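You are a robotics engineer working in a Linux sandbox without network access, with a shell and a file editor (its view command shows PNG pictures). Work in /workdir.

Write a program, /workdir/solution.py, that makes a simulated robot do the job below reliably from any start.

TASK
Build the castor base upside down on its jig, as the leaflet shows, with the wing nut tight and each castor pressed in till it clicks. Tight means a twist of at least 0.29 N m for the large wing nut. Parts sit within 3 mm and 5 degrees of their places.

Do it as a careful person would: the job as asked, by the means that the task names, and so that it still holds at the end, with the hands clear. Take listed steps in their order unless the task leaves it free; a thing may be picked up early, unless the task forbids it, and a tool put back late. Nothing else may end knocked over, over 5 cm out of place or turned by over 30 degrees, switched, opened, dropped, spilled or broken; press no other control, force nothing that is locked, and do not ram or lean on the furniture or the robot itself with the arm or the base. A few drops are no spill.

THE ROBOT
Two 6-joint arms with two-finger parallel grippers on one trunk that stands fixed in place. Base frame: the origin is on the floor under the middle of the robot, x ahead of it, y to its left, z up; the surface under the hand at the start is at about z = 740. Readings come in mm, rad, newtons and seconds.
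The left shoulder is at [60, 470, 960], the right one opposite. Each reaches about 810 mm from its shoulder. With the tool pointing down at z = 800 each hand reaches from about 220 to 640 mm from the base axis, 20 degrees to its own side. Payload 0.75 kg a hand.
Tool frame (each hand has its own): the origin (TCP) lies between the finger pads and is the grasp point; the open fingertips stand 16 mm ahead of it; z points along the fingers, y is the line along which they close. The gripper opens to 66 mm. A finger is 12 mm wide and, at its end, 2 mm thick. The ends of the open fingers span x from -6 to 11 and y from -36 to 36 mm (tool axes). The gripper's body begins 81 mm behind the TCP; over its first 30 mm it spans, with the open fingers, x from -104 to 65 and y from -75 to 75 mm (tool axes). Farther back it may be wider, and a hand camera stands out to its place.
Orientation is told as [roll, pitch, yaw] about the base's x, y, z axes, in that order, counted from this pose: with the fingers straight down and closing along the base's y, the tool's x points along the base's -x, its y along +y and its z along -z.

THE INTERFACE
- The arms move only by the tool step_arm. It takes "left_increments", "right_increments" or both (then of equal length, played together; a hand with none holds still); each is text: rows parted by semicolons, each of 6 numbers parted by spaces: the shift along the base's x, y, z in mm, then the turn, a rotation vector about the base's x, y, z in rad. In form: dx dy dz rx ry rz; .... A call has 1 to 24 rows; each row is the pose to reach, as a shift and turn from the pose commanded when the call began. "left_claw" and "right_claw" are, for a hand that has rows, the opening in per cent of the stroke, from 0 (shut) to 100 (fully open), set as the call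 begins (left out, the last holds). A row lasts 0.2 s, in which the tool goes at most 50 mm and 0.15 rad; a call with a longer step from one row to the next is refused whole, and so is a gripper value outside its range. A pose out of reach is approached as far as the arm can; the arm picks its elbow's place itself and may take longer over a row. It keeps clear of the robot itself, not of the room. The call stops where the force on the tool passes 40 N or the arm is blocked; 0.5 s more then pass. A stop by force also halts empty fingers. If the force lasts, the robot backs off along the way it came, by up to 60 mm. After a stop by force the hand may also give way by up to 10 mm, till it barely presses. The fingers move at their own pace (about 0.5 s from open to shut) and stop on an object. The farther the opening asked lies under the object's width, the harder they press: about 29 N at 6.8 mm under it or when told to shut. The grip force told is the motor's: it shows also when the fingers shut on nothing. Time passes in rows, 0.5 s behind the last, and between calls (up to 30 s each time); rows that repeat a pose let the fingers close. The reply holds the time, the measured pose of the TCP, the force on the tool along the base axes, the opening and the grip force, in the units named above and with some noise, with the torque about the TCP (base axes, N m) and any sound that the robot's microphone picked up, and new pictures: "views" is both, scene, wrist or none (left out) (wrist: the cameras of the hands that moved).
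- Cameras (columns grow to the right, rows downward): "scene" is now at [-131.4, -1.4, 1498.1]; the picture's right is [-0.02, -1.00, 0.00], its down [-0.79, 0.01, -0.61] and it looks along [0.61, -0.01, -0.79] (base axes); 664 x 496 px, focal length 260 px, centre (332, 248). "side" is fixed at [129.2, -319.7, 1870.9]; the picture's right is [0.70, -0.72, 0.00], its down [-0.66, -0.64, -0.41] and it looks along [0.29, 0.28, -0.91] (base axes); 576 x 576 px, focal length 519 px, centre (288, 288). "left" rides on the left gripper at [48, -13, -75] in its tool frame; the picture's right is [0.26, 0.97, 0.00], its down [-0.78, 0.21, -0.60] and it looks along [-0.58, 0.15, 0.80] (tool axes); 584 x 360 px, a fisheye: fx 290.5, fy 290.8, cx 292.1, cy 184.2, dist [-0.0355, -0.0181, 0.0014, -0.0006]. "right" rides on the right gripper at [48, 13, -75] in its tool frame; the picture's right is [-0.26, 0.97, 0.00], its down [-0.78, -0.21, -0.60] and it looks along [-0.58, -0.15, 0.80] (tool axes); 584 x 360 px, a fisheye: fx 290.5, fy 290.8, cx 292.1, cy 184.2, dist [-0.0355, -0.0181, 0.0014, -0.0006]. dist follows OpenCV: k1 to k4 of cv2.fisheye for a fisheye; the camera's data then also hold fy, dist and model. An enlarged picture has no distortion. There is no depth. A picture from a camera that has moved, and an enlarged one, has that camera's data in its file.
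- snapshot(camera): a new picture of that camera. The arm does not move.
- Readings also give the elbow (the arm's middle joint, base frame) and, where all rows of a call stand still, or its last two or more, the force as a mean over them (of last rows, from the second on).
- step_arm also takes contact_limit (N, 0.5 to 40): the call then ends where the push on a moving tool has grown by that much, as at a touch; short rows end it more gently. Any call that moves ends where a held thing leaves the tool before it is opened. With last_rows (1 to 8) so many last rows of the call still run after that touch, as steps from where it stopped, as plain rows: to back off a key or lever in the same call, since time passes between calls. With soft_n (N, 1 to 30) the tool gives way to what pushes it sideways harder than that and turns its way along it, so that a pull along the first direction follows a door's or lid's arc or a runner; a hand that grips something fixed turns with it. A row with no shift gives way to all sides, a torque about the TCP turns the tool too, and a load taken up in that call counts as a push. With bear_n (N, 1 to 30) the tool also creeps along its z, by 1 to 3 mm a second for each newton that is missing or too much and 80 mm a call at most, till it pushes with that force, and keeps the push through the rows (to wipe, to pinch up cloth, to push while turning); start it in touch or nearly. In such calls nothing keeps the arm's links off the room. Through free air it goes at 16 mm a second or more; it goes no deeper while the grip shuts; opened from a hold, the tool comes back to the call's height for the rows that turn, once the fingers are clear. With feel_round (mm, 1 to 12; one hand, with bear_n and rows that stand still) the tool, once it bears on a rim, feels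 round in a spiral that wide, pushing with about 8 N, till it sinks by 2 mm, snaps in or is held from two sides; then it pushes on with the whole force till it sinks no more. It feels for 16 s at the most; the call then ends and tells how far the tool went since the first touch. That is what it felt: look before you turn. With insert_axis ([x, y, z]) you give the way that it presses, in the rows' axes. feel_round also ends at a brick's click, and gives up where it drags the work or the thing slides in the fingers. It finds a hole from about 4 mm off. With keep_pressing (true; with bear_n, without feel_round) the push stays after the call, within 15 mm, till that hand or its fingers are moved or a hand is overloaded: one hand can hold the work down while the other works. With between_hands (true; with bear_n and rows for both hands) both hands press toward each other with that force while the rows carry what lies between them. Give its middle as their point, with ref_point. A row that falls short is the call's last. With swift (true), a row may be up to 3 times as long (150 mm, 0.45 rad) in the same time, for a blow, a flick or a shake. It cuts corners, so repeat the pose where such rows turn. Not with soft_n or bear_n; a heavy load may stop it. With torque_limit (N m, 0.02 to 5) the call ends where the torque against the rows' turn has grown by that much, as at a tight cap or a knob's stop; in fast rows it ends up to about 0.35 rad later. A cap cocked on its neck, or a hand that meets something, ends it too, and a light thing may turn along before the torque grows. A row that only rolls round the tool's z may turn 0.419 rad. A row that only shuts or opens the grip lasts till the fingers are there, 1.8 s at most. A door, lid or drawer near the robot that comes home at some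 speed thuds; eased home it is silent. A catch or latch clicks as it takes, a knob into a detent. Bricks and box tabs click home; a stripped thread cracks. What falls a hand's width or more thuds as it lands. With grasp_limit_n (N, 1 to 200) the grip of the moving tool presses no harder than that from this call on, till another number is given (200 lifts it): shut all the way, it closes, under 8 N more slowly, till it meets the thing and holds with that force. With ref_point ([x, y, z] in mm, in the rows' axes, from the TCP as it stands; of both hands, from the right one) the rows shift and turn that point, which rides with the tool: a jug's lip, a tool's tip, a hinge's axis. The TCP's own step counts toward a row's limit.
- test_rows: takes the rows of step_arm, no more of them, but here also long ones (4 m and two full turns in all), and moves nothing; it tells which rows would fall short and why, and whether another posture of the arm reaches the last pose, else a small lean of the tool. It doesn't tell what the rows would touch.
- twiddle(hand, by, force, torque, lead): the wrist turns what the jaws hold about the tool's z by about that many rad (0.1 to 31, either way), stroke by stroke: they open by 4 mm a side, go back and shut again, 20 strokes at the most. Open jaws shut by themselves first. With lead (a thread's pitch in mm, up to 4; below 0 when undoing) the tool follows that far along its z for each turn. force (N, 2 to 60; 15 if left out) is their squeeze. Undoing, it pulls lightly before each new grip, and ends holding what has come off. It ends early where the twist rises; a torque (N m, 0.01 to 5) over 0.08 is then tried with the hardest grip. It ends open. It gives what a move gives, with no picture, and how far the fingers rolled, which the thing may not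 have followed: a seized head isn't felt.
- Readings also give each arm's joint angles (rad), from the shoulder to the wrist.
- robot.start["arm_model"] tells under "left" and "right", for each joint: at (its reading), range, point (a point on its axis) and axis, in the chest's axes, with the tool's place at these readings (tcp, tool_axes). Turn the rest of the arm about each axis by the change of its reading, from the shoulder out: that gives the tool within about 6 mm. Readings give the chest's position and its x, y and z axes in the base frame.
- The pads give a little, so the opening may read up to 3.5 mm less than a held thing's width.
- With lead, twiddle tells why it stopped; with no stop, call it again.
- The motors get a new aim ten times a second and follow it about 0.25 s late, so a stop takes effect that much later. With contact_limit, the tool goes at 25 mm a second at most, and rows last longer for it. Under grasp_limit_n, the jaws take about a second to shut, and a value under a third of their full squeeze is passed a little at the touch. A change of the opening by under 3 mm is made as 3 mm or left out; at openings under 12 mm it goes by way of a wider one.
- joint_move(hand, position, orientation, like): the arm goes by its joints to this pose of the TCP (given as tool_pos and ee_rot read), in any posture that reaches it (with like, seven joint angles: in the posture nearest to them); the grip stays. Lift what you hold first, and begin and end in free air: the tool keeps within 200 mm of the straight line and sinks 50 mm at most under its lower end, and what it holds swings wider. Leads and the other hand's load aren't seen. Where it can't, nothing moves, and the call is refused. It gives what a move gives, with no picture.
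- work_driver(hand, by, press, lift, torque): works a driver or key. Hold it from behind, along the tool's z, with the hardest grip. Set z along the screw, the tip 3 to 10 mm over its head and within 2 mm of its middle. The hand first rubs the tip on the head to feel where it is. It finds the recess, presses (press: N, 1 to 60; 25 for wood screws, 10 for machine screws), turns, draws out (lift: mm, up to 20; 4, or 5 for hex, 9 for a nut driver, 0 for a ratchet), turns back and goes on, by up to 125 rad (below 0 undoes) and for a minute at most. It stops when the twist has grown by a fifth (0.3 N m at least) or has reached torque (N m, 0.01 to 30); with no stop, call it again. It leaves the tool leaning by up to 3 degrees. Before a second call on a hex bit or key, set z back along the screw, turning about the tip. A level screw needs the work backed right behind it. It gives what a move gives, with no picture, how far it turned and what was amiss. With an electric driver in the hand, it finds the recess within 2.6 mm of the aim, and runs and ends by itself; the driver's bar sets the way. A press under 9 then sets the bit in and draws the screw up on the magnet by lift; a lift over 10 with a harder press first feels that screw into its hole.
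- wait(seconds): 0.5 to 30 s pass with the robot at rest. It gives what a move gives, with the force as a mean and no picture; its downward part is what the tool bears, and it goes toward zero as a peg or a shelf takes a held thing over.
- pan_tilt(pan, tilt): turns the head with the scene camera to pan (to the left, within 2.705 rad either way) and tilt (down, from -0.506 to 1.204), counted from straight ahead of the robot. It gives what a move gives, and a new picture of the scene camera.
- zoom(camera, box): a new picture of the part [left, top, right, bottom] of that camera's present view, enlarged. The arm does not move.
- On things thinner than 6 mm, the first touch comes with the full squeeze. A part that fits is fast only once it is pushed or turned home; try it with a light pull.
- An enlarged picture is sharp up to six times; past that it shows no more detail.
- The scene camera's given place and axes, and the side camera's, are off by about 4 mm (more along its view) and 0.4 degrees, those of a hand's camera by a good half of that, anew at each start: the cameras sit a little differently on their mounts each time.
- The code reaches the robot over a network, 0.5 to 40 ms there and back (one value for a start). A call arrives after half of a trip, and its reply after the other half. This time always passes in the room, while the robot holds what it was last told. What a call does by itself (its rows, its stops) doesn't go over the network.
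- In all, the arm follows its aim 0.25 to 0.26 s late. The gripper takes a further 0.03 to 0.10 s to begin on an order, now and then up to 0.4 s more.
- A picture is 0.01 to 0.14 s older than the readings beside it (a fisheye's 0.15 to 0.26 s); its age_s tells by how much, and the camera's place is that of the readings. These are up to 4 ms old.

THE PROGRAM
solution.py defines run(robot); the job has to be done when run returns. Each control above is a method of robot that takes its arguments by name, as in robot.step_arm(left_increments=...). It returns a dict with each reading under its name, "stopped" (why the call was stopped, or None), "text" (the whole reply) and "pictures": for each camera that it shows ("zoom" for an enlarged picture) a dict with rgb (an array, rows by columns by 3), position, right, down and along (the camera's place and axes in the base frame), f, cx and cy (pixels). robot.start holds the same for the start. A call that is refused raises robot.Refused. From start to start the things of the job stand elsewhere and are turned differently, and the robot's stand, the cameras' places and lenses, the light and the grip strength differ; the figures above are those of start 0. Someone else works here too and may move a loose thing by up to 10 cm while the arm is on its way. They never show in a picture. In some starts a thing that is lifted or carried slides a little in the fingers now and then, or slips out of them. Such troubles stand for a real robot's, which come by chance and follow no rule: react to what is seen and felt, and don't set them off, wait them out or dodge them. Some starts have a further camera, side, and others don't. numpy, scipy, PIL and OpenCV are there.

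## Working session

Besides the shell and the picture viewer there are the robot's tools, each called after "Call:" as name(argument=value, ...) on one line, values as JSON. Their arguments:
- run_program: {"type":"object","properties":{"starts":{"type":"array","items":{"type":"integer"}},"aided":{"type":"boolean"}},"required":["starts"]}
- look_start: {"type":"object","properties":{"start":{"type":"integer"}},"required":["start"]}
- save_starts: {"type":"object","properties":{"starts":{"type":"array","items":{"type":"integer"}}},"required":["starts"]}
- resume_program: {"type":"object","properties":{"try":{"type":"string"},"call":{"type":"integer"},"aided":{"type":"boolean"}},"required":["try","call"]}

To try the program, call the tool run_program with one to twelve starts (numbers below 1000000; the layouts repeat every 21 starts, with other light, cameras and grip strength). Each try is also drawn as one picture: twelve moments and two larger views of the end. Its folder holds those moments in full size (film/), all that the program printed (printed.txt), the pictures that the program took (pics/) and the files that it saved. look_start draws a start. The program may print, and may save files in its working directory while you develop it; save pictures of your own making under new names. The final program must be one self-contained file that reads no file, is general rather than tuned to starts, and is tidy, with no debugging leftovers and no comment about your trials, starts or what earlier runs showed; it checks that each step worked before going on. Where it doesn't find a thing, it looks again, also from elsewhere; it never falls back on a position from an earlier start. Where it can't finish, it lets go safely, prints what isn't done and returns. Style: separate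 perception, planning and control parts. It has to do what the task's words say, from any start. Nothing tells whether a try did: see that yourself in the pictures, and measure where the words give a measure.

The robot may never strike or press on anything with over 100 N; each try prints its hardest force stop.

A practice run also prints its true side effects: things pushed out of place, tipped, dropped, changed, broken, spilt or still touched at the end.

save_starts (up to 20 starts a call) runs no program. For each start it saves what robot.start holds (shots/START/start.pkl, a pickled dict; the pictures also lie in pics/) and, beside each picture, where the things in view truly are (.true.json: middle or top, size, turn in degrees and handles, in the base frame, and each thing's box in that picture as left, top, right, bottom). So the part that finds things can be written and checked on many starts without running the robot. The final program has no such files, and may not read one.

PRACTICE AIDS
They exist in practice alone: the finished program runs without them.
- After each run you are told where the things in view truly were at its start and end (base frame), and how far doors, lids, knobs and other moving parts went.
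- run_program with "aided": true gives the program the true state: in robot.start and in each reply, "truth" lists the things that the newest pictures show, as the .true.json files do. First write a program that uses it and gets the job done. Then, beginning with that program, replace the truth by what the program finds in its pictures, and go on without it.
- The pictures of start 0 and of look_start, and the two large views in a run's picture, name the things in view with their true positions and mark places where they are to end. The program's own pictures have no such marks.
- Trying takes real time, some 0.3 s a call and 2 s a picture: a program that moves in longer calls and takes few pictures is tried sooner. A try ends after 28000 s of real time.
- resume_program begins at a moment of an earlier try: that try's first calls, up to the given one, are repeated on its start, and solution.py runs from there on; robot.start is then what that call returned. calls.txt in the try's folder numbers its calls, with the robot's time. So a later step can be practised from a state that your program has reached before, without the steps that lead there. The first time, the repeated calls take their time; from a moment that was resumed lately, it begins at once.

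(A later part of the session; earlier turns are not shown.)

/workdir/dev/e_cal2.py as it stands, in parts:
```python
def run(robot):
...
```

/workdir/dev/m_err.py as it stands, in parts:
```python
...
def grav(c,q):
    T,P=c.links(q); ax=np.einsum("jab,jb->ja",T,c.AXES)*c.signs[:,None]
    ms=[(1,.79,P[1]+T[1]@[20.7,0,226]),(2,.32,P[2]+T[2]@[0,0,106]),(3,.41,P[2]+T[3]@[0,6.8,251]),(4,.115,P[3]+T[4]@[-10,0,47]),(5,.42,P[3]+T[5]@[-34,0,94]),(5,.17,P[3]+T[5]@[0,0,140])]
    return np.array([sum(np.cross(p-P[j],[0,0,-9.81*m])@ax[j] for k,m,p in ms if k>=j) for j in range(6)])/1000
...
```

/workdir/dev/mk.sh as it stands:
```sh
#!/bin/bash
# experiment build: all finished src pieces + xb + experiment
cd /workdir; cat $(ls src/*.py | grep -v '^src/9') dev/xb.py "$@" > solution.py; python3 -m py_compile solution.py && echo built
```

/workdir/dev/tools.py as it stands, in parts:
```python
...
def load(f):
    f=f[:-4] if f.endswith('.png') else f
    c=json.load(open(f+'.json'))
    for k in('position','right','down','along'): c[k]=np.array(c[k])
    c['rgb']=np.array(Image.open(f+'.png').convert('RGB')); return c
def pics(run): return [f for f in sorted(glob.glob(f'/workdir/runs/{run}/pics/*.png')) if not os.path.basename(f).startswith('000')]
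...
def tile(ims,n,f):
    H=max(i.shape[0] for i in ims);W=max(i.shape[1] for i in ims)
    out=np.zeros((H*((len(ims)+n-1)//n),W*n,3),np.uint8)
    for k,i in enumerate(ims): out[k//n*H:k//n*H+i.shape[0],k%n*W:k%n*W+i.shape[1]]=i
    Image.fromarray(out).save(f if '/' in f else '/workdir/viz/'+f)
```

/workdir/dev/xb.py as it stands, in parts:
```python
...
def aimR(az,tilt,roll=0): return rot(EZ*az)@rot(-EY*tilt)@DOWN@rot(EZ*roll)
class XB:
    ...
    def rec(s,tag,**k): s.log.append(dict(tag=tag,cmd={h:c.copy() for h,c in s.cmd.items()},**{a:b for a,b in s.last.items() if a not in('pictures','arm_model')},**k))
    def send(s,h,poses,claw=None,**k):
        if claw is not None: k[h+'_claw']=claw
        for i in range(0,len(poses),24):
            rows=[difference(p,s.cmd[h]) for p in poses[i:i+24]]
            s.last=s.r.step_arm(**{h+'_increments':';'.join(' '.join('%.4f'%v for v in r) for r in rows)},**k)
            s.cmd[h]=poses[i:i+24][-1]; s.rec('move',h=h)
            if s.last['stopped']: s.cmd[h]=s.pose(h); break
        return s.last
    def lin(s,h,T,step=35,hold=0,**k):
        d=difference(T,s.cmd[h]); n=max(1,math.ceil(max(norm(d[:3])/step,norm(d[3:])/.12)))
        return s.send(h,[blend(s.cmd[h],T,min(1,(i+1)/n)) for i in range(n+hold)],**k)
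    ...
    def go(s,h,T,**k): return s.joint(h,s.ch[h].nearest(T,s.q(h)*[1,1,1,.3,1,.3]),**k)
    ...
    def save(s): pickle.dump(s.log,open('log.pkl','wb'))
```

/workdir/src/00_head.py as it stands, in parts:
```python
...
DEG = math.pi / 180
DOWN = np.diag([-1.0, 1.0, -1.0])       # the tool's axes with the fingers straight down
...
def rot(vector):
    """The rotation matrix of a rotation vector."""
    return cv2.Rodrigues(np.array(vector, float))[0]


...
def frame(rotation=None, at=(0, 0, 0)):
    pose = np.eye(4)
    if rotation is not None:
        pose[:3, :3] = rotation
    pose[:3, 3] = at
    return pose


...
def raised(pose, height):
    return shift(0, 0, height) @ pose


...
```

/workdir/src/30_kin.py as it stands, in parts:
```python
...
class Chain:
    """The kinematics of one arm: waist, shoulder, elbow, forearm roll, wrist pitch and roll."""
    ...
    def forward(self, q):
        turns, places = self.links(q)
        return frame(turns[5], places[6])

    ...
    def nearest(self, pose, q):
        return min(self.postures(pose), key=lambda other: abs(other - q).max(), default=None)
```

View /workdir/start0/pics/000_side.png

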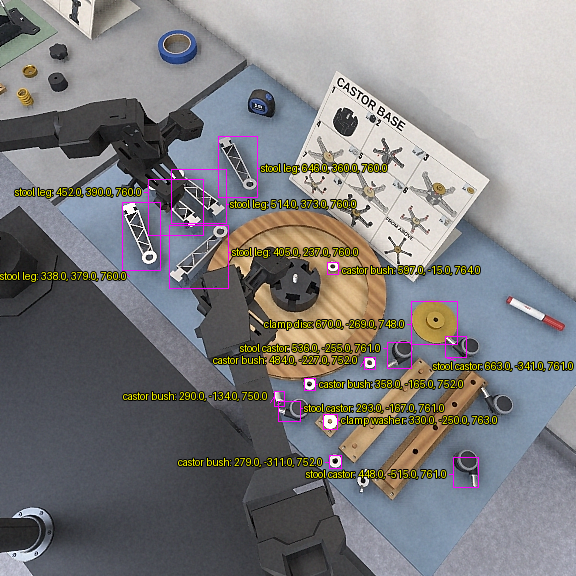

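```bash
cd /workdir/dev; cat > v1.py <<'E'
from tools import *
fs=pics('004_start0'); fs=[f for f in fs if 'zoom' in f]
for i,f in enumerate(fs):
    c=load(f); print(i,os.path.basename(f),c['rgb'].shape,round(c['f']),c['position'].round(0),c['along'].round(2))
ims=[cv2.resize(load(f)['rgb'],(300,300)) for f in fs[1::3]]
tile(ims,5,'a.png')
E
python3 v1.py; cat e_cal.py
```

```text
0 005_zoom.png (584, 584, 3) 136 [371. -91. 996.] [ 0.48  0.34 -0.81]
1 006_zoom.png (584, 584, 3) 456 [371. -91. 996.] [ 0.48  0.34 -0.81]
2 007_zoom.png (496, 664, 3) 1298 [-128.    0. 1503.] [ 0.66  0.   -0.75]
3 011_zoom.png (584, 584, 3) 136 [384. -76. 954.] [ 0.65  0.53 -0.55]
4 012_zoom.png (584, 584, 3) 456 [384. -76. 954.] [ 0.65  0.53 -0.55]
5 013_zoom.png (496, 664, 3) 1298 [-128.    0. 1503.] [ 0.66  0.   -0.75]
6 016_zoom.png (584, 584, 3) 136 [ 288. -191.  961.] [ 0.5   0.34 -0.8 ]
7 017_zoom.png (584, 584, 3) 456 [ 288. -191.  961.] [ 0.5   0.34 -0.8 ]
8 018_zoom.png (496, 664, 3) 1298 [-128.    0. 1503.] [ 0.66  0.   -0.75]
9 022_zoom.png (584, 584, 3) 136 [ 373. -469.  905.] [ 0.58 -0.15 -0.8 ]
10 023_zoom.png (584, 584, 3) 456 [ 373. -469.  905.] [ 0.58 -0.15 -0.8 ]
11 024_zoom.png (496, 664, 3) 1298 [-128.    0. 1503.] [ 0.66  0.   -0.75]
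12 027_zoom.png (584, 584, 3) 136 [ 253. -359.  886.] [ 0.58 -0.15 -0.8 ]
13 028_zoom.png (584, 584, 3) 456 [ 253. -359.  886.] [ 0.58 -0.15 -0.8 ]
14 029_zoom.png (496, 664, 3) 1298 [-128.    0. 1503.] [ 0.66  0.   -0.75]
15 033_zoom.png (584, 584, 3) 136 [ 284. -238.  896.] [ 0.58 -0.16 -0.8 ]
16 034_zoom.png (584, 584, 3) 456 [ 284. -238.  896.] [ 0.58 -0.16 -0.8 ]
17 035_zoom.png (496, 664, 3) 1298 [-128.    0. 1503.] [ 0.66  0.   -0.75]
18 038_zoom.png (584, 584, 3) 136 [ 442. -254.  892.] [ 0.59  0.03 -0.81]
19 039_zoom.png (584, 584, 3) 456 [ 442. -254.  892.] [ 0.59  0.03 -0.81]
20 040_zoom.png (496, 664, 3) 1298 [-128.    0. 1503.] [ 0.66  0.   -0.75]
21 044_zoom.png (584, 584, 3) 136 [ 559. -277.  894.] [ 0.74  0.07 -0.67]
22 045_zoom.png (584, 584, 3) 456 [ 559. -277.  894.] [ 0.74  0.07 -0.67]
23 046_zoom.png (496, 664, 3) 1298 [-128.    0. 1503.] [ 0.66  0.   -0.75]
24 049_zoom.png (584, 584, 3) 136 [393. 378. 905.] [ 0.58  0.15 -0.8 ]
25 050_zoom.png (584, 584, 3) 456 [393. 378. 905.] [ 0.58  0.15 -0.8 ]
26 051_zoom.png (496, 664, 3) 1298 [-128.    0. 1503.] [ 0.66  0.   -0.75]
27 055_zoom.png (584, 584, 3) 136 [333. 254. 914.] [ 0.57 -0.14 -0.81]
28 056_zoom.png (584, 584, 3) 456 [333. 254. 914.] [ 0.57 -0.14 -0.81]
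29 057_zoom.png (496, 664, 3) 1298 [-128.    0. 1503.] [ 0.66  0.   -0.75]
30 060_zoom.png (584, 584, 3) 136 [356. 120. 975.] [ 0.54 -0.25 -0.8 ]
31 061_zoom.png (584, 584, 3) 456 [356. 120. 975.] [ 0.54 -0.25 -0.8 ]
32 062_zoom.png (496, 664, 3) 1298 [-128.    0. 1503.] [ 0.66  0.   -0.75]
33 066_zoom.png (584, 584, 3) 136 [335. 139. 902.] [ 0.71 -0.4   0.58]
34 067_zoom.png (584, 584, 3) 456 [335. 139. 902.] [ 0.71 -0.4   0.58]
35 068_zoom.png (496, 664, 3) 1298 [-128.    0. 1503.] [ 0.66  0.   -0.75]
36 072_zoom.png (584, 584, 3) 136 [372. 186. 935.] [ 0.25 -0.96  0.15]
37 073_zoom.png (584, 584, 3) 456 [372. 186. 935.] [ 0.25 -0.96  0.15]
38 074_zoom.png (496, 664, 3) 1298 [-128.    0. 1503.] [ 0.66  0.   -0.75]
def camzoom(b,h,box): return b.r.zoom(camera=h,box=box)['pictures']['zoom']
def run(robot):
    b=Bot(robot); log=[]
    b.go('left',[300,420,1050],DOWN)
    b.look(0,0.85)
    h='right'
    def R(az,tilt,roll): return Rz(az)@Ry(-tilt)@DOWN@Rz(roll)
    az=np.arctan2(490,420)
    for p,Rr in [([410,-60,920],R(az,0,0)),([440,-30,900],R(az,.35,0)),([330,-160,880],R(az,0,0)),([420,-480,830],R(0,0,0)),([300,-370,810],R(0,0,0)),([330,-250,820],R(0,0,0)),([490,-250,820],R(0.3,0,0)),([620,-270,830],R(0.3,0.2,0))]:
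        b.go(h,p,Rr); b.go(h,p,Rr)
        camzoom(b,h,[0,0,584,360]); camzoom(b,h,[146,30,438,210])
        b.zoom(np.array(p)+[0,0,60],5)
        log.append({k:v for k,v in b.last.items() if k!='pictures'})
    h='left'
    for p,Rr in [([440,390,830],R(0,0,0)),([380,240,840],R(-.5,0,0)),([400,100,900],R(-.7,0,0)),([400,100,950],R(-.7,1.57,0)),([400,100,950],R(-.7,1.57,1.57))]:
        b.go(h,p,Rr); b.go(h,p,Rr)
        camzoom(b,h,[0,0,584,360]); camzoom(b,h,[146,30,438,210])
        b.zoom(np.array(p)-Rr[:,2]*70,5)
        log.append({k:v for k,v in b.last.items() if k!='pictures'})
    pickle.dump(log,open('log.pkl','wb'))
```

View /workdir/viz/a.png

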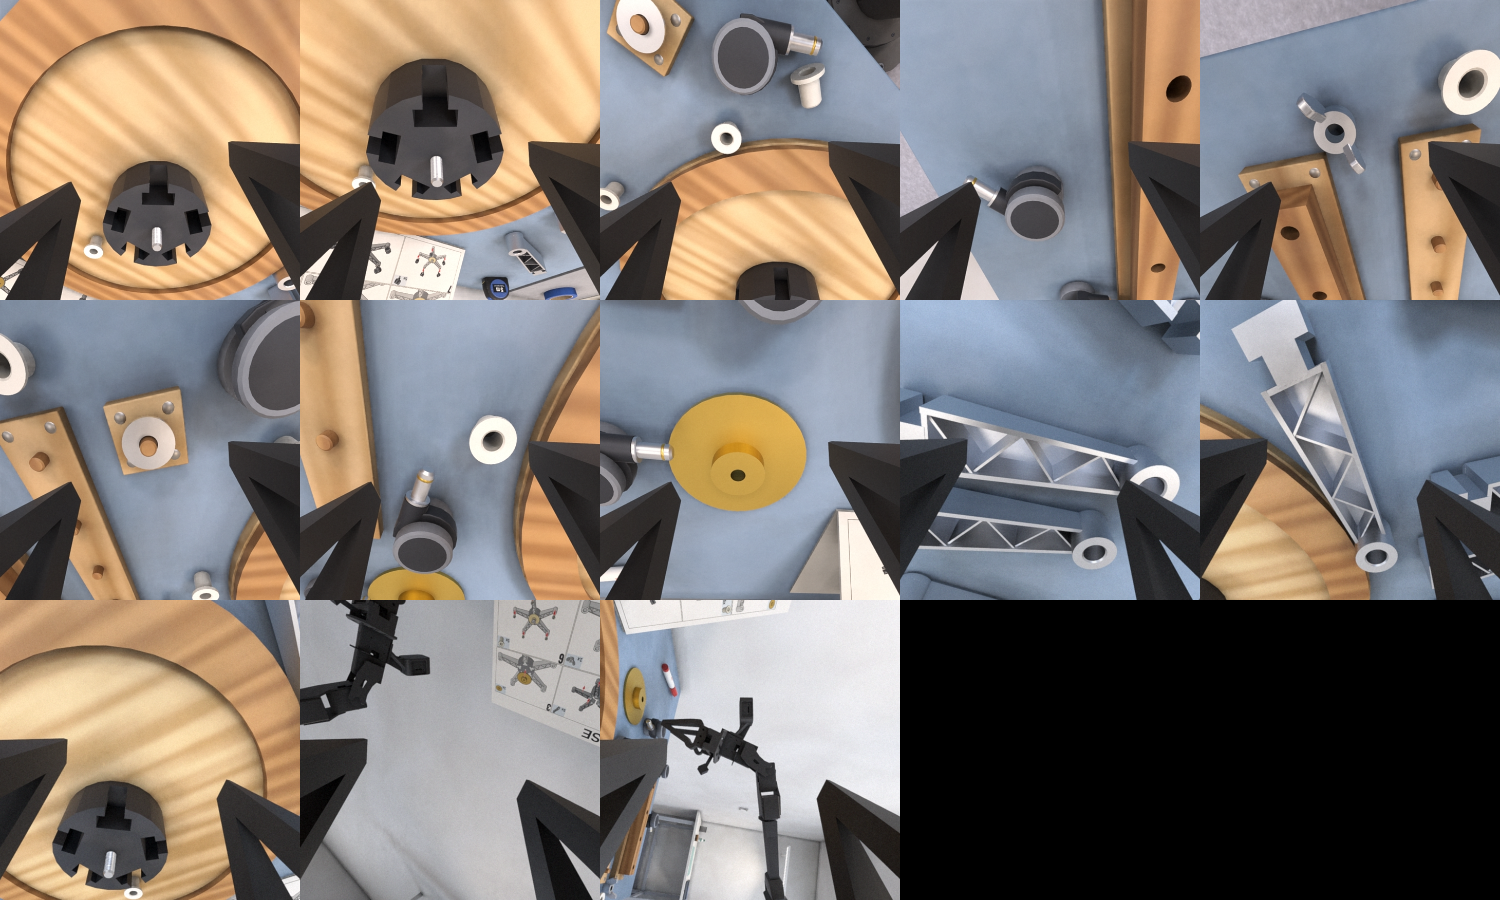

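```bash
cd /workdir/dev; cat > m_fric.py <<'E'
from m_err import *
import matplotlib; matplotlib.use('Agg'); import matplotlib.pyplot as plt
E
python3 -c "import matplotlib" ; cat > m_fric.py <<'E'
from m_err import *
rows=[]
for run in('005_start2','005_start0'):
    log=pickle.load(open(f'/workdir/runs/{run}/log.pkl','rb'))
    for h in CH:
        c=CH[h]; prev=None; R=[]
        for l in log:
            if l['tag']!='move' or l['h']!=h: continue
            q=np.array(l[h+'_joint angles'])[Chain.JOINTS]
            tool=frame(Rotation.from_euler('xyz',l[h+'_ee_rot']).as_matrix()@DOWN,l[h+'_tool_pos'])
            qr=c.nearest(tool,q); qc=c.nearest(l['cmd'][h],q)
            if qr is None or qc is None or l['stopped']: prev=None; continue
            if prev is not None: R.append(np.r_[qr-qc,qc-prev[0],grav(c,qr),qr-prev[1],l[h+'_ft_force']])
            prev=(qc,qr)
        R=np.array(R); print(run,h,len(R))
        for j in range(6):
            big=abs(R[:,6+j])>.06
            A=np.c_[np.ones(len(R)),np.sign(R[:,6+j]),R[:,12+j],np.sign(R[:,6+j])*abs(R[:,12+j])][big]; y=R[big,j]/DEG
            x=np.linalg.solve(A.T@A+np.diag([0,0,1e-6,1e-6]),A.T@y); print('  J',j,big.sum(),'const,dir,grav,dir*|g|',x.round(2),'rms',(A@x-y).std().round(3),'g range',R[:,12+j].min().round(2),R[:,12+j].max().round(2))
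        if run[-1]=='2' and h=='right':
            for r in R[:14]: print((r[:6]/DEG).round(2),(r[6:12]/DEG).round(1),(r[18:24]/DEG).round(2),r[24:])
E
python3 m_fric.py
```

```text
005_start2 left 31
  J 0 21 const,dir,grav,dir*|g| [-0.17  0.04  0.    0.  ] rms 0.308 g range 0.0 0.0
  J 1 20 const,dir,grav,dir*|g| [-0.4  -0.58  0.1   0.01] rms 0.589 g range 3.1 8.78
  J 2 23 const,dir,grav,dir*|g| [ 7.5  -8.77 -2.05  2.45] rms 1.037 g range 2.64 3.71
  J 3 19 const,dir,grav,dir*|g| [ 0.61 -0.43  0.81 -0.73] rms 0.844 g range -0.38 0.38
  J 4 21 const,dir,grav,dir*|g| [ 0.6  -0.79  1.79  3.29] rms 1.158 g range -0.33 0.34
  J 5 19 const,dir,grav,dir*|g| [  0.37  -0.63  20.78 -15.  ] rms 0.5 g range -0.08 0.07
005_start2 right 35
  J 0 20 const,dir,grav,dir*|g| [-0.12 -0.08  0.    0.  ] rms 0.368 g range 0.0 0.0
  J 1 24 const,dir,grav,dir*|g| [-0.88  0.12  0.21 -0.13] rms 0.552 g range 1.64 8.72
  J 2 23 const,dir,grav,dir*|g| [-11.03  10.05   3.09  -3.  ] rms 1.008 g range 2.91 3.65
  J 3 22 const,dir,grav,dir*|g| [ 1.55 -0.06  5.39 -1.16] rms 1.203 g range -0.48 0.32
  J 4 25 const,dir,grav,dir*|g| [ 1.28  0.18 -1.8  -0.88] rms 1.174 g range -0.11 0.43
  J 5 22 const,dir,grav,dir*|g| [  0.12  -0.63   9.03 -19.29] rms 1.663 g range -0.08 0.06
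[ 0.22 -0.16 -1.34 -1.31  3.01  1.35] [  40.7   18.6    6.2    4.9  -49.4 -144.2] [  42.     17.08    6.5     2.62  -47.77 -141.72] [ 0.2 -0.5  0.8]
[ 0.26 -0.13 -1.26 -1.44  2.96  1.47] [0. 0. 0. 0. 0. 0.] [ 0.03  0.03  0.08 -0.14 -0.04  0.12] [ 0.3 -0.5  1.7]
[ 0.39  0.26 -0.85 -1.3   2.11  1.38] [ -5.4  28.9 -27.7  33.3  12.9   4.9] [ -5.31  29.33 -27.33  33.43  12.01   4.79] [-4.1 -1.   0.8]
[-0.12  1.49 -0.83 -0.82  2.14  0.53] [ -0.7 -12.4  18.5  14.6  -2.9  22.2] [ -1.2  -11.13  18.53  15.08  -2.9   21.36] [ 4.3  1.8 -0.6]
[-0.32  1.43 -0.29 -0.55  1.69  0.62] [ 0.2  0.  -0.7 -0.3  1.3  0.9] [ 0.04 -0.03 -0.11 -0.07  0.8   0.99] [ 0.4  0.9 -2.7]
[-0.07  0.85 -1.77  0.67  3.03 -1.13] [ 20.   13.6 -31.6 -71.3   9.9   9.4] [ 20.28  13.02 -33.12 -70.08  11.25   7.65] [-4.3 -3.9 -0.8]
[-0.24  1.15 -2.33  0.19  3.19 -0.05] [-26.4   3.5  -6.3  20.1  15.5  12.9] [-26.53   3.78  -6.84  19.58  15.65  14.01] [-6.6 -0.7 -0.4]
[-0.05  0.54 -1.47  5.45  2.61 -5.24] [ 28.5 -41.5  65.1 -57.6 -55.4   4.7] [ 28.7  -42.06  65.95 -52.36 -55.97  -0.46] [ 3.2  2.1 -0.4]
[ 0.44  0.13 -0.78  3.86  2.63 -4.09] [-0.9  0.5 -0.8  4.4 -0.1 -3.2] [-0.44  0.05 -0.14  2.77 -0.08 -2.07] [-2.   0.1 -1.7]
[-0.13  0.02 -0.51  0.65  2.39 -1.11] [-11.8  19.5 -25.9  56.   15.6   8.6] [-12.42  19.39 -25.64  52.81  15.4   11.58] [-4.  -0.8 -1. ]
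[-0.19  0.03 -0.21 -0.12  1.94  0.05] [-2.9  4.9 -0.8 34.3 12.9  1.6] [-2.91  4.92 -0.53 33.53 12.49  2.78] [-4.9 -0.4  0.8]
[-0.54  0.26 -0.38  1.06  1.88 -0.39] [  8.   11.8 -40.  -27.6  25.8  14.2] [  7.68  12.05 -40.12 -26.44  25.73  13.76] [-6.4 -3.9 -1.7]
[-0.56  1.5  -1.77  0.79  2.77 -0.22] [ 0.  -1.2  2.4  0.1 -2.8 -0.1] [ 0.    0.05  1.04 -0.21 -1.91  0.11] [2.5 2.  1. ]
[-0.43  0.16 -1.57  3.56  1.62 -3.89] [ 31.5 -45.1  76.6 -78.  -24.1  16.8] [ 31.61 -46.42  76.84 -75.27 -25.26  13.16] [1.7 3.5 0.6]
005_start0 left 15
  J 0 9 const,dir,grav,dir*|g| [-0.84 -4.18  0.    0.  ] rms 6.616 g range 0.0 0.0
  J 1 12 const,dir,grav,dir*|g| [-42.03  15.85   9.37  -6.22] rms 8.379 g range 3.45 8.1
  J 2 11 const,dir,grav,dir*|g| [151.82  24.04 -49.2  -16.2 ] rms 18.108 g range 2.13 3.58
  J 3 10 const,dir,grav,dir*|g| [ -0.97  -4.38 -42.81 -27.3 ] rms 10.209 g range -0.28 0.52
  J 4 11 const,dir,grav,dir*|g| [ -8.78   8.95 -67.64 -66.28] rms 24.813 g range -0.58 0.6
  J 5 9 const,dir,grav,dir*|g| [ -26.63   41.91 -841.31 -973.86] rms 15.013 g range -0.12 0.01
005_start0 right 35
  J 0 20 const,dir,grav,dir*|g| [-0.19 -0.09  0.    0.  ] rms 0.464 g range 0.0 0.0
  J 1 24 const,dir,grav,dir*|g| [-0.86  0.36  0.23 -0.17] rms 0.844 g range 2.17 9.26
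  J 2 24 const,dir,grav,dir*|g| [-30.01  26.49   8.41  -7.64] rms 1.417 g range 2.91 3.66
  J 3 24 const,dir,grav,dir*|g| [ 1.59 -0.31  5.19 -1.13] rms 1.144 g range -0.49 0.31
  J 4 26 const,dir,grav,dir*|g| [ 2.35 -0.08 -5.1  -0.27] rms 1.31 g range -0.07 0.43
  J 5 22 const,dir,grav,dir*|g| [  0.46  -0.32  14.97 -31.79] rms 1.634 g range -0.08 0.06Traceback (most recent call last):
  File "<string>", line 1, in <module>
    import matplotlib
ModuleNotFoundError: No module named 'matplotlib'
```

```bash
cd /workdir/dev; cat > m_fric.py <<'E'
from m_err import *
for run in('005_start2','005_start0'):
    log=pickle.load(open(f'/workdir/runs/{run}/log.pkl','rb'))
    for h in CH:
        c=CH[h]; prev=None; R=[]
        for l in log:
            if l['tag']!='move' or l['h']!=h: continue
            if l['stopped']: print('stopped',l['stopped']); break
            q=np.array(l[h+'_joint angles'])[Chain.JOINTS]
            tool=frame(Rotation.from_euler('xyz',l[h+'_ee_rot']).as_matrix()@DOWN,l[h+'_tool_pos'])
            qr=c.nearest(tool,q); qc=c.nearest(l['cmd'][h],q)
            if qr is None or qc is None: prev=None; continue
            if prev is not None and abs(qc-prev).max()>.2: R.append((qr,l['cmd'][h],np.tanh((qc-prev)/.02),grav(c,qr),np.array(l[h+'_ft_force'])))
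            prev=qc
        def res(x,pr=1):
            r=[]
            for qr,cmd,d,g,f in R:
                qc=c.nearest(frame(cmd[:3,:3]@rot(x[3:6]),cmd[:3,3]+x[:3]*100),qr)
                r.append((qr-(qc if qc is not None else qr))/DEG-x[6:12]*g+x[12:18]*d)
            return np.r_[np.ravel(r),x*.01] if pr else np.array(r)
        s=least_squares(res,np.zeros(18),loss='soft_l1',f_scale=.2); r=res(s.x,0)
        print(run,h,len(R),'\n off',s.x[:3]*100,s.x[3:6]/DEG,'\n sag deg/Nm',s.x[6:12],'\n dead',s.x[12:18],'\n rms',r.std(0),np.median(abs(r),0))
E
python3 m_fric.py
```

```text
005_start2 left 21 
 off [-1.064  1.103  6.426] [ 0.788 -0.681 -0.182] 
 sag deg/Nm [0.    0.166 0.075 0.869 0.275 2.404] 
 dead [0.05  0.785 0.387 0.209 0.3   0.356] 
 rms [0.178 0.211 0.353 0.126 0.261 0.211] [0.095 0.171 0.154 0.085 0.123 0.133]
stopped stopped in row 10 (right hand): the force on the tool changed by as much as was asked; the commanded pose now lies on the row's line, as far along as the tool got
005_start2 right 23 
 off [-0.336 -0.267  7.189] [-0.944 -0.588  0.351] 
 sag deg/Nm [-0.     0.132  0.142  0.442  0.688 -0.219] 
 dead [0.13  0.619 0.252 0.181 0.144 0.541] 
 rms [0.271 0.239 0.31  0.243 0.207 0.255] [0.164 0.109 0.182 0.139 0.115 0.2  ]
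005_start0 left 11 
 off [  0.765 -19.82   45.247] [-1.359 -4.559 -0.862] 
 sag deg/Nm [   0.       0.457    2.34   -29.771 -101.873   -8.914] 
 dead [ 0.261  4.652  3.79   7.142  8.961 -1.981] 
 rms [ 6.056  4.92  16.476  7.938 24.58  10.52 ] [ 0.653  0.601  1.604  6.957 12.468  1.459]
stopped stopped in row 7 (right hand): the force on the tool changed by as much as was asked; the commanded pose now lies on the row's line, as far along as the tool got
005_start0 right 24 
 off [-0.712 -0.228  8.976] [-1.158 -0.657  0.319] 
 sag deg/Nm [-0.     0.173  0.057  1.034  0.39   1.702] 
 dead [0.066 0.797 0.229 0.145 0.007 0.497] 
 rms [0.207 0.295 0.402 0.204 0.23  0.32 ] [0.138 0.16  0.135 0.127 0.146 0.204]
```

```bash
cd /workdir/dev; cat > t1.py <<'E'
from m_err import *
log=pickle.load(open(f'/workdir/runs/005_start0/log.pkl','rb')); h='left'; c=CH[h]
print(c.low,c.high)
for l in log:
    if l['tag']!='move' or l['h']!=h: continue
    q=np.array(l[h+'_joint angles'])[Chain.JOINTS]
    print(round(l['t'],1),q,c.nearest(l['cmd'][h],q), l['stopped'])
print([l for l in log if l['tag']=='move' and l['h']==h][-2]['text'])
E
python3 t1.py
```

```text
[-3.054 -1.815  0.035 -3.054 -1.833 -3.054] [3.054 1.222 3.107 3.054 2.199 3.054]
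2.2 [-0.3   -0.25   1.77   0.01   1.628 -0.002] [-0.288 -0.255  1.778 -0.     1.619  0.012] None
80.9 [ 0.421  0.29   1.543  0.14   0.862 -2.627] [ 0.42   0.283  1.555  0.148  0.817 -2.639] None
82.5 [ 0.511  0.358  1.51   0.145  0.763 -2.943] [ 0.508  0.35   1.527  0.167  0.717 -2.971] None
84.8 [ 0.422  0.646  1.162 -0.091  1.087 -2.032] [ 0.427  0.637  1.171 -0.104  1.053 -2.016] None
88.2 [ 0.485 -0.003  2.405  1.244  0.583 -1.819] [ 0.5   -0.012  2.413  1.262  0.554 -1.828] None
89.4 [ 0.487 -0.003  2.402  1.204  0.595 -1.794] [ 0.506 -0.004  2.392  1.207  0.572 -1.789] None
93.2 [ 0.689  0.675  1.059 -0.468  1.066 -1.775] [ 0.694  0.662  1.076 -0.492  1.034 -1.753] None
96.5 [ 0.382 -0.045  2.508  0.408 -0.291 -1.562] [ 0.399 -0.04   2.517  0.449 -0.344 -1.586] None
97.5 [ 0.379 -0.042  2.393  0.307 -0.021 -1.435] [ 0.355  0.052  1.852  0.511  1.092 -1.528] None
98.7 [ 0.379 -0.04   2.389  0.304 -0.012 -1.431] [ 0.346  0.063  1.843  0.52   1.12  -1.551] None
99.4 [ 0.379 -0.033  2.389  0.276 -0.012 -1.429] [ 0.566  0.256  1.674  0.021  1.15  -1.372] None
101.5 [ 0.421  0.229  1.84  -0.374  0.476 -0.84 ] [ 0.554  0.779  0.709 -0.094  1.784 -1.345] None
103.5 [ 0.421  0.141  2.515 -3.061  0.557  1.59 ] [ 0.741  0.184  1.94  -0.441  0.8   -1.164] None
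104.6 [ 0.424  0.136  2.541 -3.035  0.616  1.587] [ 0.746  0.158  1.971 -0.467  0.774 -1.113] None
105.6 [ 0.428 -0.012  2.532 -2.99   0.454  1.538] [ 0.746  0.095  1.906 -0.417  0.891 -1.187] None
110.0 [-0.091 -0.019  1.754 -0.702  1.627  0.641] [-0.288 -0.255  1.778 -0.     1.619  0.012] None
t: 105.6
left_tool_pos: [434.3, 313.8, 921.1]
left_ee_rot: [1.07, -0.061, -1.891]
left_ft_force: [0.6, 0.6, -3.0]
left_torque: [-0.01, -0.1, -0.02]
left_grip_width: 66.1
left_finger_force: 0.0
left_joint angles: [0.428, -0.012, 0.0, 2.532, -2.99, 0.454, 1.538]
left_elbow: [111.2, 447.0, 1261.1]
right_tool_pos: [328.5, -547.0, 1085.5]
right_ee_rot: [0.017, 0.01, -0.302]
right_ft_force: [0.8, -0.5, 0.6]
right_torque: [-0.01, -0.06, 0.0]
right_grip_width: 66.1
right_finger_force: 0.1
right_joint angles: [-0.291, -0.255, 0.0, 1.759, 0.017, 1.648, 0.01]
right_elbow: [42.9, -465.0, 1265.0]
left joints allow a turn about the tool's z of: [4.538, -1.396]
chest position: [-0.1, -0.1, 960.1]
chest axes: [[1.0, 0.0, 0.0], [0.0, 1.0, 0.0], [0.0, 0.0, 1.0]]
head pan, tilt: [0.0, 0.848]
```

```bash
cd /workdir/dev; cat > t1.py <<'E'
from m_err import *
log=pickle.load(open(f'/workdir/runs/005_start0/log.pkl','rb')); h='left'; c=CH[h]
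for l in log:
    if l['tag']!='move' or l['h']!=h or not 96<l['t']<104: continue
    print(l['t'],[x for x in l['text'].split('\n') if not x.startswith(('left_','right_','chest','head','t:'))])
print(l.keys())
E
python3 t1.py
cat > e_fric.py <<'E'
def run(robot):
    b=XB(robot); h='left'; c=b.ch[h]
    T=frame(aimR(-.8,0),[440,110,900]); b.go(h,T,hold=3); q0=c.nearest(T,b.q(h))
    def to(dq,tag,hold=1):
        b.send(h,[c.forward(q0+np.array(dq)*DEG)]*(1+hold)); b.log[-1]['tag']=tag; b.log[-1]['dq']=np.array(dq,float)
    # all joints together, staircase
    for a in list(np.arange(0,2.1,.3))+list(np.arange(1.8,-2.2,-.3))+list(np.arange(-1.8,.1,.3)): to(a*np.array([1,1,-1,1,1,1]),'stair',0)
    for k in range(4): b.last=robot.wait(seconds=1); b.rec('wait')
    to(np.array([2,2,-2,2,2,2]),'step',0)
    for k in range(4): b.last=robot.wait(seconds=.5); b.rec('wait')
    rng=np.random.default_rng(0)
    for k in range(30): to(rng.uniform(-1.5,1.5,6),'rand',1)
    for k in range(4):
        b.lin(h,raised(T,30)); b.lin(h,T,step=15,hold=1); b.log[-1]['tag']='rep'
    b.save()
E
./mk.sh dev/e_fric.py
```

```text
96.5 ["left joints allow a turn about the tool's z of: [1.571, -4.538]"]
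97.5 ["left hand out of reach, approached as far as the arm can: row 2 (row 2: the arm can't take that pose from this posture; short by 10.0 mm and 0.087 rad)", "left joints allow a turn about the tool's z of: [2.793, -5.061]"]
98.7 ["left joints allow a turn about the tool's z of: [4.189, -5.061]"]
99.4 ["left hand out of reach, approached as far as the arm can: row 1 (row 1: the arm can't take that pose from this posture; short by 13.0 mm and 0.105 rad)", "left joints allow a turn about the tool's z of: [3.665, -5.76]"]
101.5 ["left joints allow a turn about the tool's z of: [2.094, -3.84]"]
103.5 ['left hand out of reach, approached as far as the arm can: row 5 (row 5: joint 4 at its end (1 is at the shoulder); short by 10.0 mm and 0.035 rad)', "left joints allow a turn about the tool's z of: [4.538, -1.396]"]
dict_keys(['tag', 'cmd', 'stopped', 'text', 't', 'left_tool_pos', 'left_ee_rot', 'left_ft_force', 'left_torque', 'left_grip_width', 'left_finger_force', 'left_joint angles', 'left_elbow', 'right_tool_pos', 'right_ee_rot', 'right_ft_force', 'right_torque', 'right_grip_width', 'right_finger_force', 'right_joint angles', 'right_elbow', "right joints allow a turn about the tool's z of", 'chest position', 'chest axes', 'head pan, tilt', 'truth', 'pic', 'hub'])
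built
```

Call:
run_program(starts=[0,1])

```text
start 0: the program ran to its end; ended at 71 s after 77 calls; force stops 0; side effects: none; picture: runs/006_start0/film.png
truly, at the start (base frame, mm): stool leg middle [405.0, 237.0, 760.0], turned 5.0 degrees; castor bush middle [279.0, -311.0, 752.0], turned 180.0 degrees; stool leg middle [338.0, 379.0, 760.0], turned -111.0 degrees; castor bush middle [358.0, -165.0, 752.0], turned -89.0 degrees; stool leg middle [452.0, 390.0, 760.0], turned 89.0 degrees; castor bush middle [290.0, -134.0, 750.0], turned -36.0 degrees; stool leg middle [514.0, 373.0, 760.0], turned 90.0 degrees; castor bush middle [597.0, -15.0, 764.0], turned 129.0 degrees; stool leg middle [646.0, 360.0, 760.0], turned -109.0 degrees; castor bush middle [484.0, -227.0, 752.0], turned 160.0 degrees; clamp disc middle [670.0, -269.0, 748.0], turned -97.0 degrees; clamp washer middle [330.0, -250.0, 763.0], turned -90.0 degrees; stool castor middle [293.0, -167.0, 761.0], turned 28.0 degrees; stool castor middle [663.0, -341.0, 761.0], turned -1.0 degrees; stool castor middle [448.0, -515.0, 761.0], turned 132.0 degrees; stool castor middle [536.0, -255.0, 761.0], turned 74.0 degrees
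truly, at the end (base frame, mm): stool leg middle [405.0, 237.0, 760.0], turned 5.0 degrees; castor bush middle [279.0, -311.0, 752.0], turned 180.0 degrees; stool leg middle [338.0, 379.0, 760.0], turned -111.0 degrees; castor bush middle [358.0, -165.0, 752.0], turned -89.0 degrees; stool leg middle [452.0, 390.0, 760.0], turned 89.0 degrees; castor bush middle [290.0, -134.0, 750.0], turned -36.0 degrees; stool leg middle [514.0, 373.0, 760.0], turned 90.0 degrees; castor bush middle [597.0, -15.0, 764.0], turned 129.0 degrees; stool leg middle [646.0, 360.0, 760.0], turned -109.0 degrees; castor bush middle [484.0, -227.0, 752.0], turned 160.0 degrees; clamp disc middle [670.0, -269.0, 748.0], turned -97.0 degrees; clamp washer middle [330.0, -250.0, 763.0], turned -90.0 degrees; stool castor middle [293.0, -167.0, 761.0], turned 28.0 degrees; stool castor middle [663.0, -341.0, 761.0], turned -1.0 degrees; stool castor middle [448.0, -515.0, 761.0], turned 132.0 degrees; stool castor middle [536.0, -255.0, 761.0], turned 74.0 degrees

start 1: the program ran to its end; ended at 71 s after 77 calls; force stops 0; side effects: none; picture: runs/006_start1/film.png
truly, at the start (base frame, mm): stool leg middle [298.0, 334.0, 760.0], turned 112.0 degrees; castor bush middle [543.0, -489.0, 765.0], turned -34.0 degrees; stool leg middle [389.0, 299.0, 760.0], turned -90.0 degrees; castor bush middle [398.0, -108.0, 764.0], turned -103.0 degrees; stool leg middle [448.0, 234.0, 760.0], turned 93.0 degrees; castor bush middle [335.0, -461.0, 752.0], turned 110.0 degrees; stool leg middle [535.0, 260.0, 760.0], turned 93.0 degrees; castor bush middle [655.0, -466.0, 752.0], turned 89.0 degrees; stool leg middle [679.0, 220.0, 760.0], turned -97.0 degrees;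 castor bush middle [661.0, -114.0, 764.0], turned 138.0 degrees; clamp disc middle [625.0, -337.0, 748.0], turned -65.0 degrees; clamp washer middle [330.0, -350.0, 763.0], turned -90.0 degrees; stool castor middle [620.0, -593.0, 761.0], turned -118.0 degrees; stool castor middle [273.0, -498.0, 761.0], turned 147.0 degrees; stool castor middle [672.0, -285.0, 761.0], turned 53.0 degrees; stool castor middle [442.0, -602.0, 761.0], turned 86.0 degrees
truly, at the end (base frame, mm): stool leg middle [298.0, 334.0, 760.0], turned 112.0 degrees; castor bush middle [543.0, -489.0, 765.0], turned -34.0 degrees; stool leg middle [389.0, 299.0, 760.0], turned -90.0 degrees; castor bush middle [398.0, -108.0, 764.0], turned -103.0 degrees; stool leg middle [448.0, 234.0, 760.0], turned 93.0 degrees; castor bush middle [335.0, -461.0, 752.0], turned 110.0 degrees; stool leg middle [535.0, 260.0, 760.0], turned 93.0 degrees; castor bush middle [655.0, -466.0, 752.0], turned 89.0 degrees; stool leg middle [679.0, 220.0, 760.0], turned -97.0 degrees; castor bush middle [661.0, -114.0, 764.0], turned 138.0 degrees; clamp disc middle [625.0, -337.0, 748.0], turned -65.0 degrees; clamp washer middle [330.0, -350.0, 763.0], turned -90.0 degrees; stool castor middle [620.0, -593.0, 761.0], turned -118.0 degrees; stool castor middle [273.0, -498.0, 761.0], turned 147.0 degrees; stool castor middle [672.0, -285.0, 761.0], turned 53.0 degrees; stool castor middle [442.0, -602.0, 761.0], turned 86.0 degrees
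```

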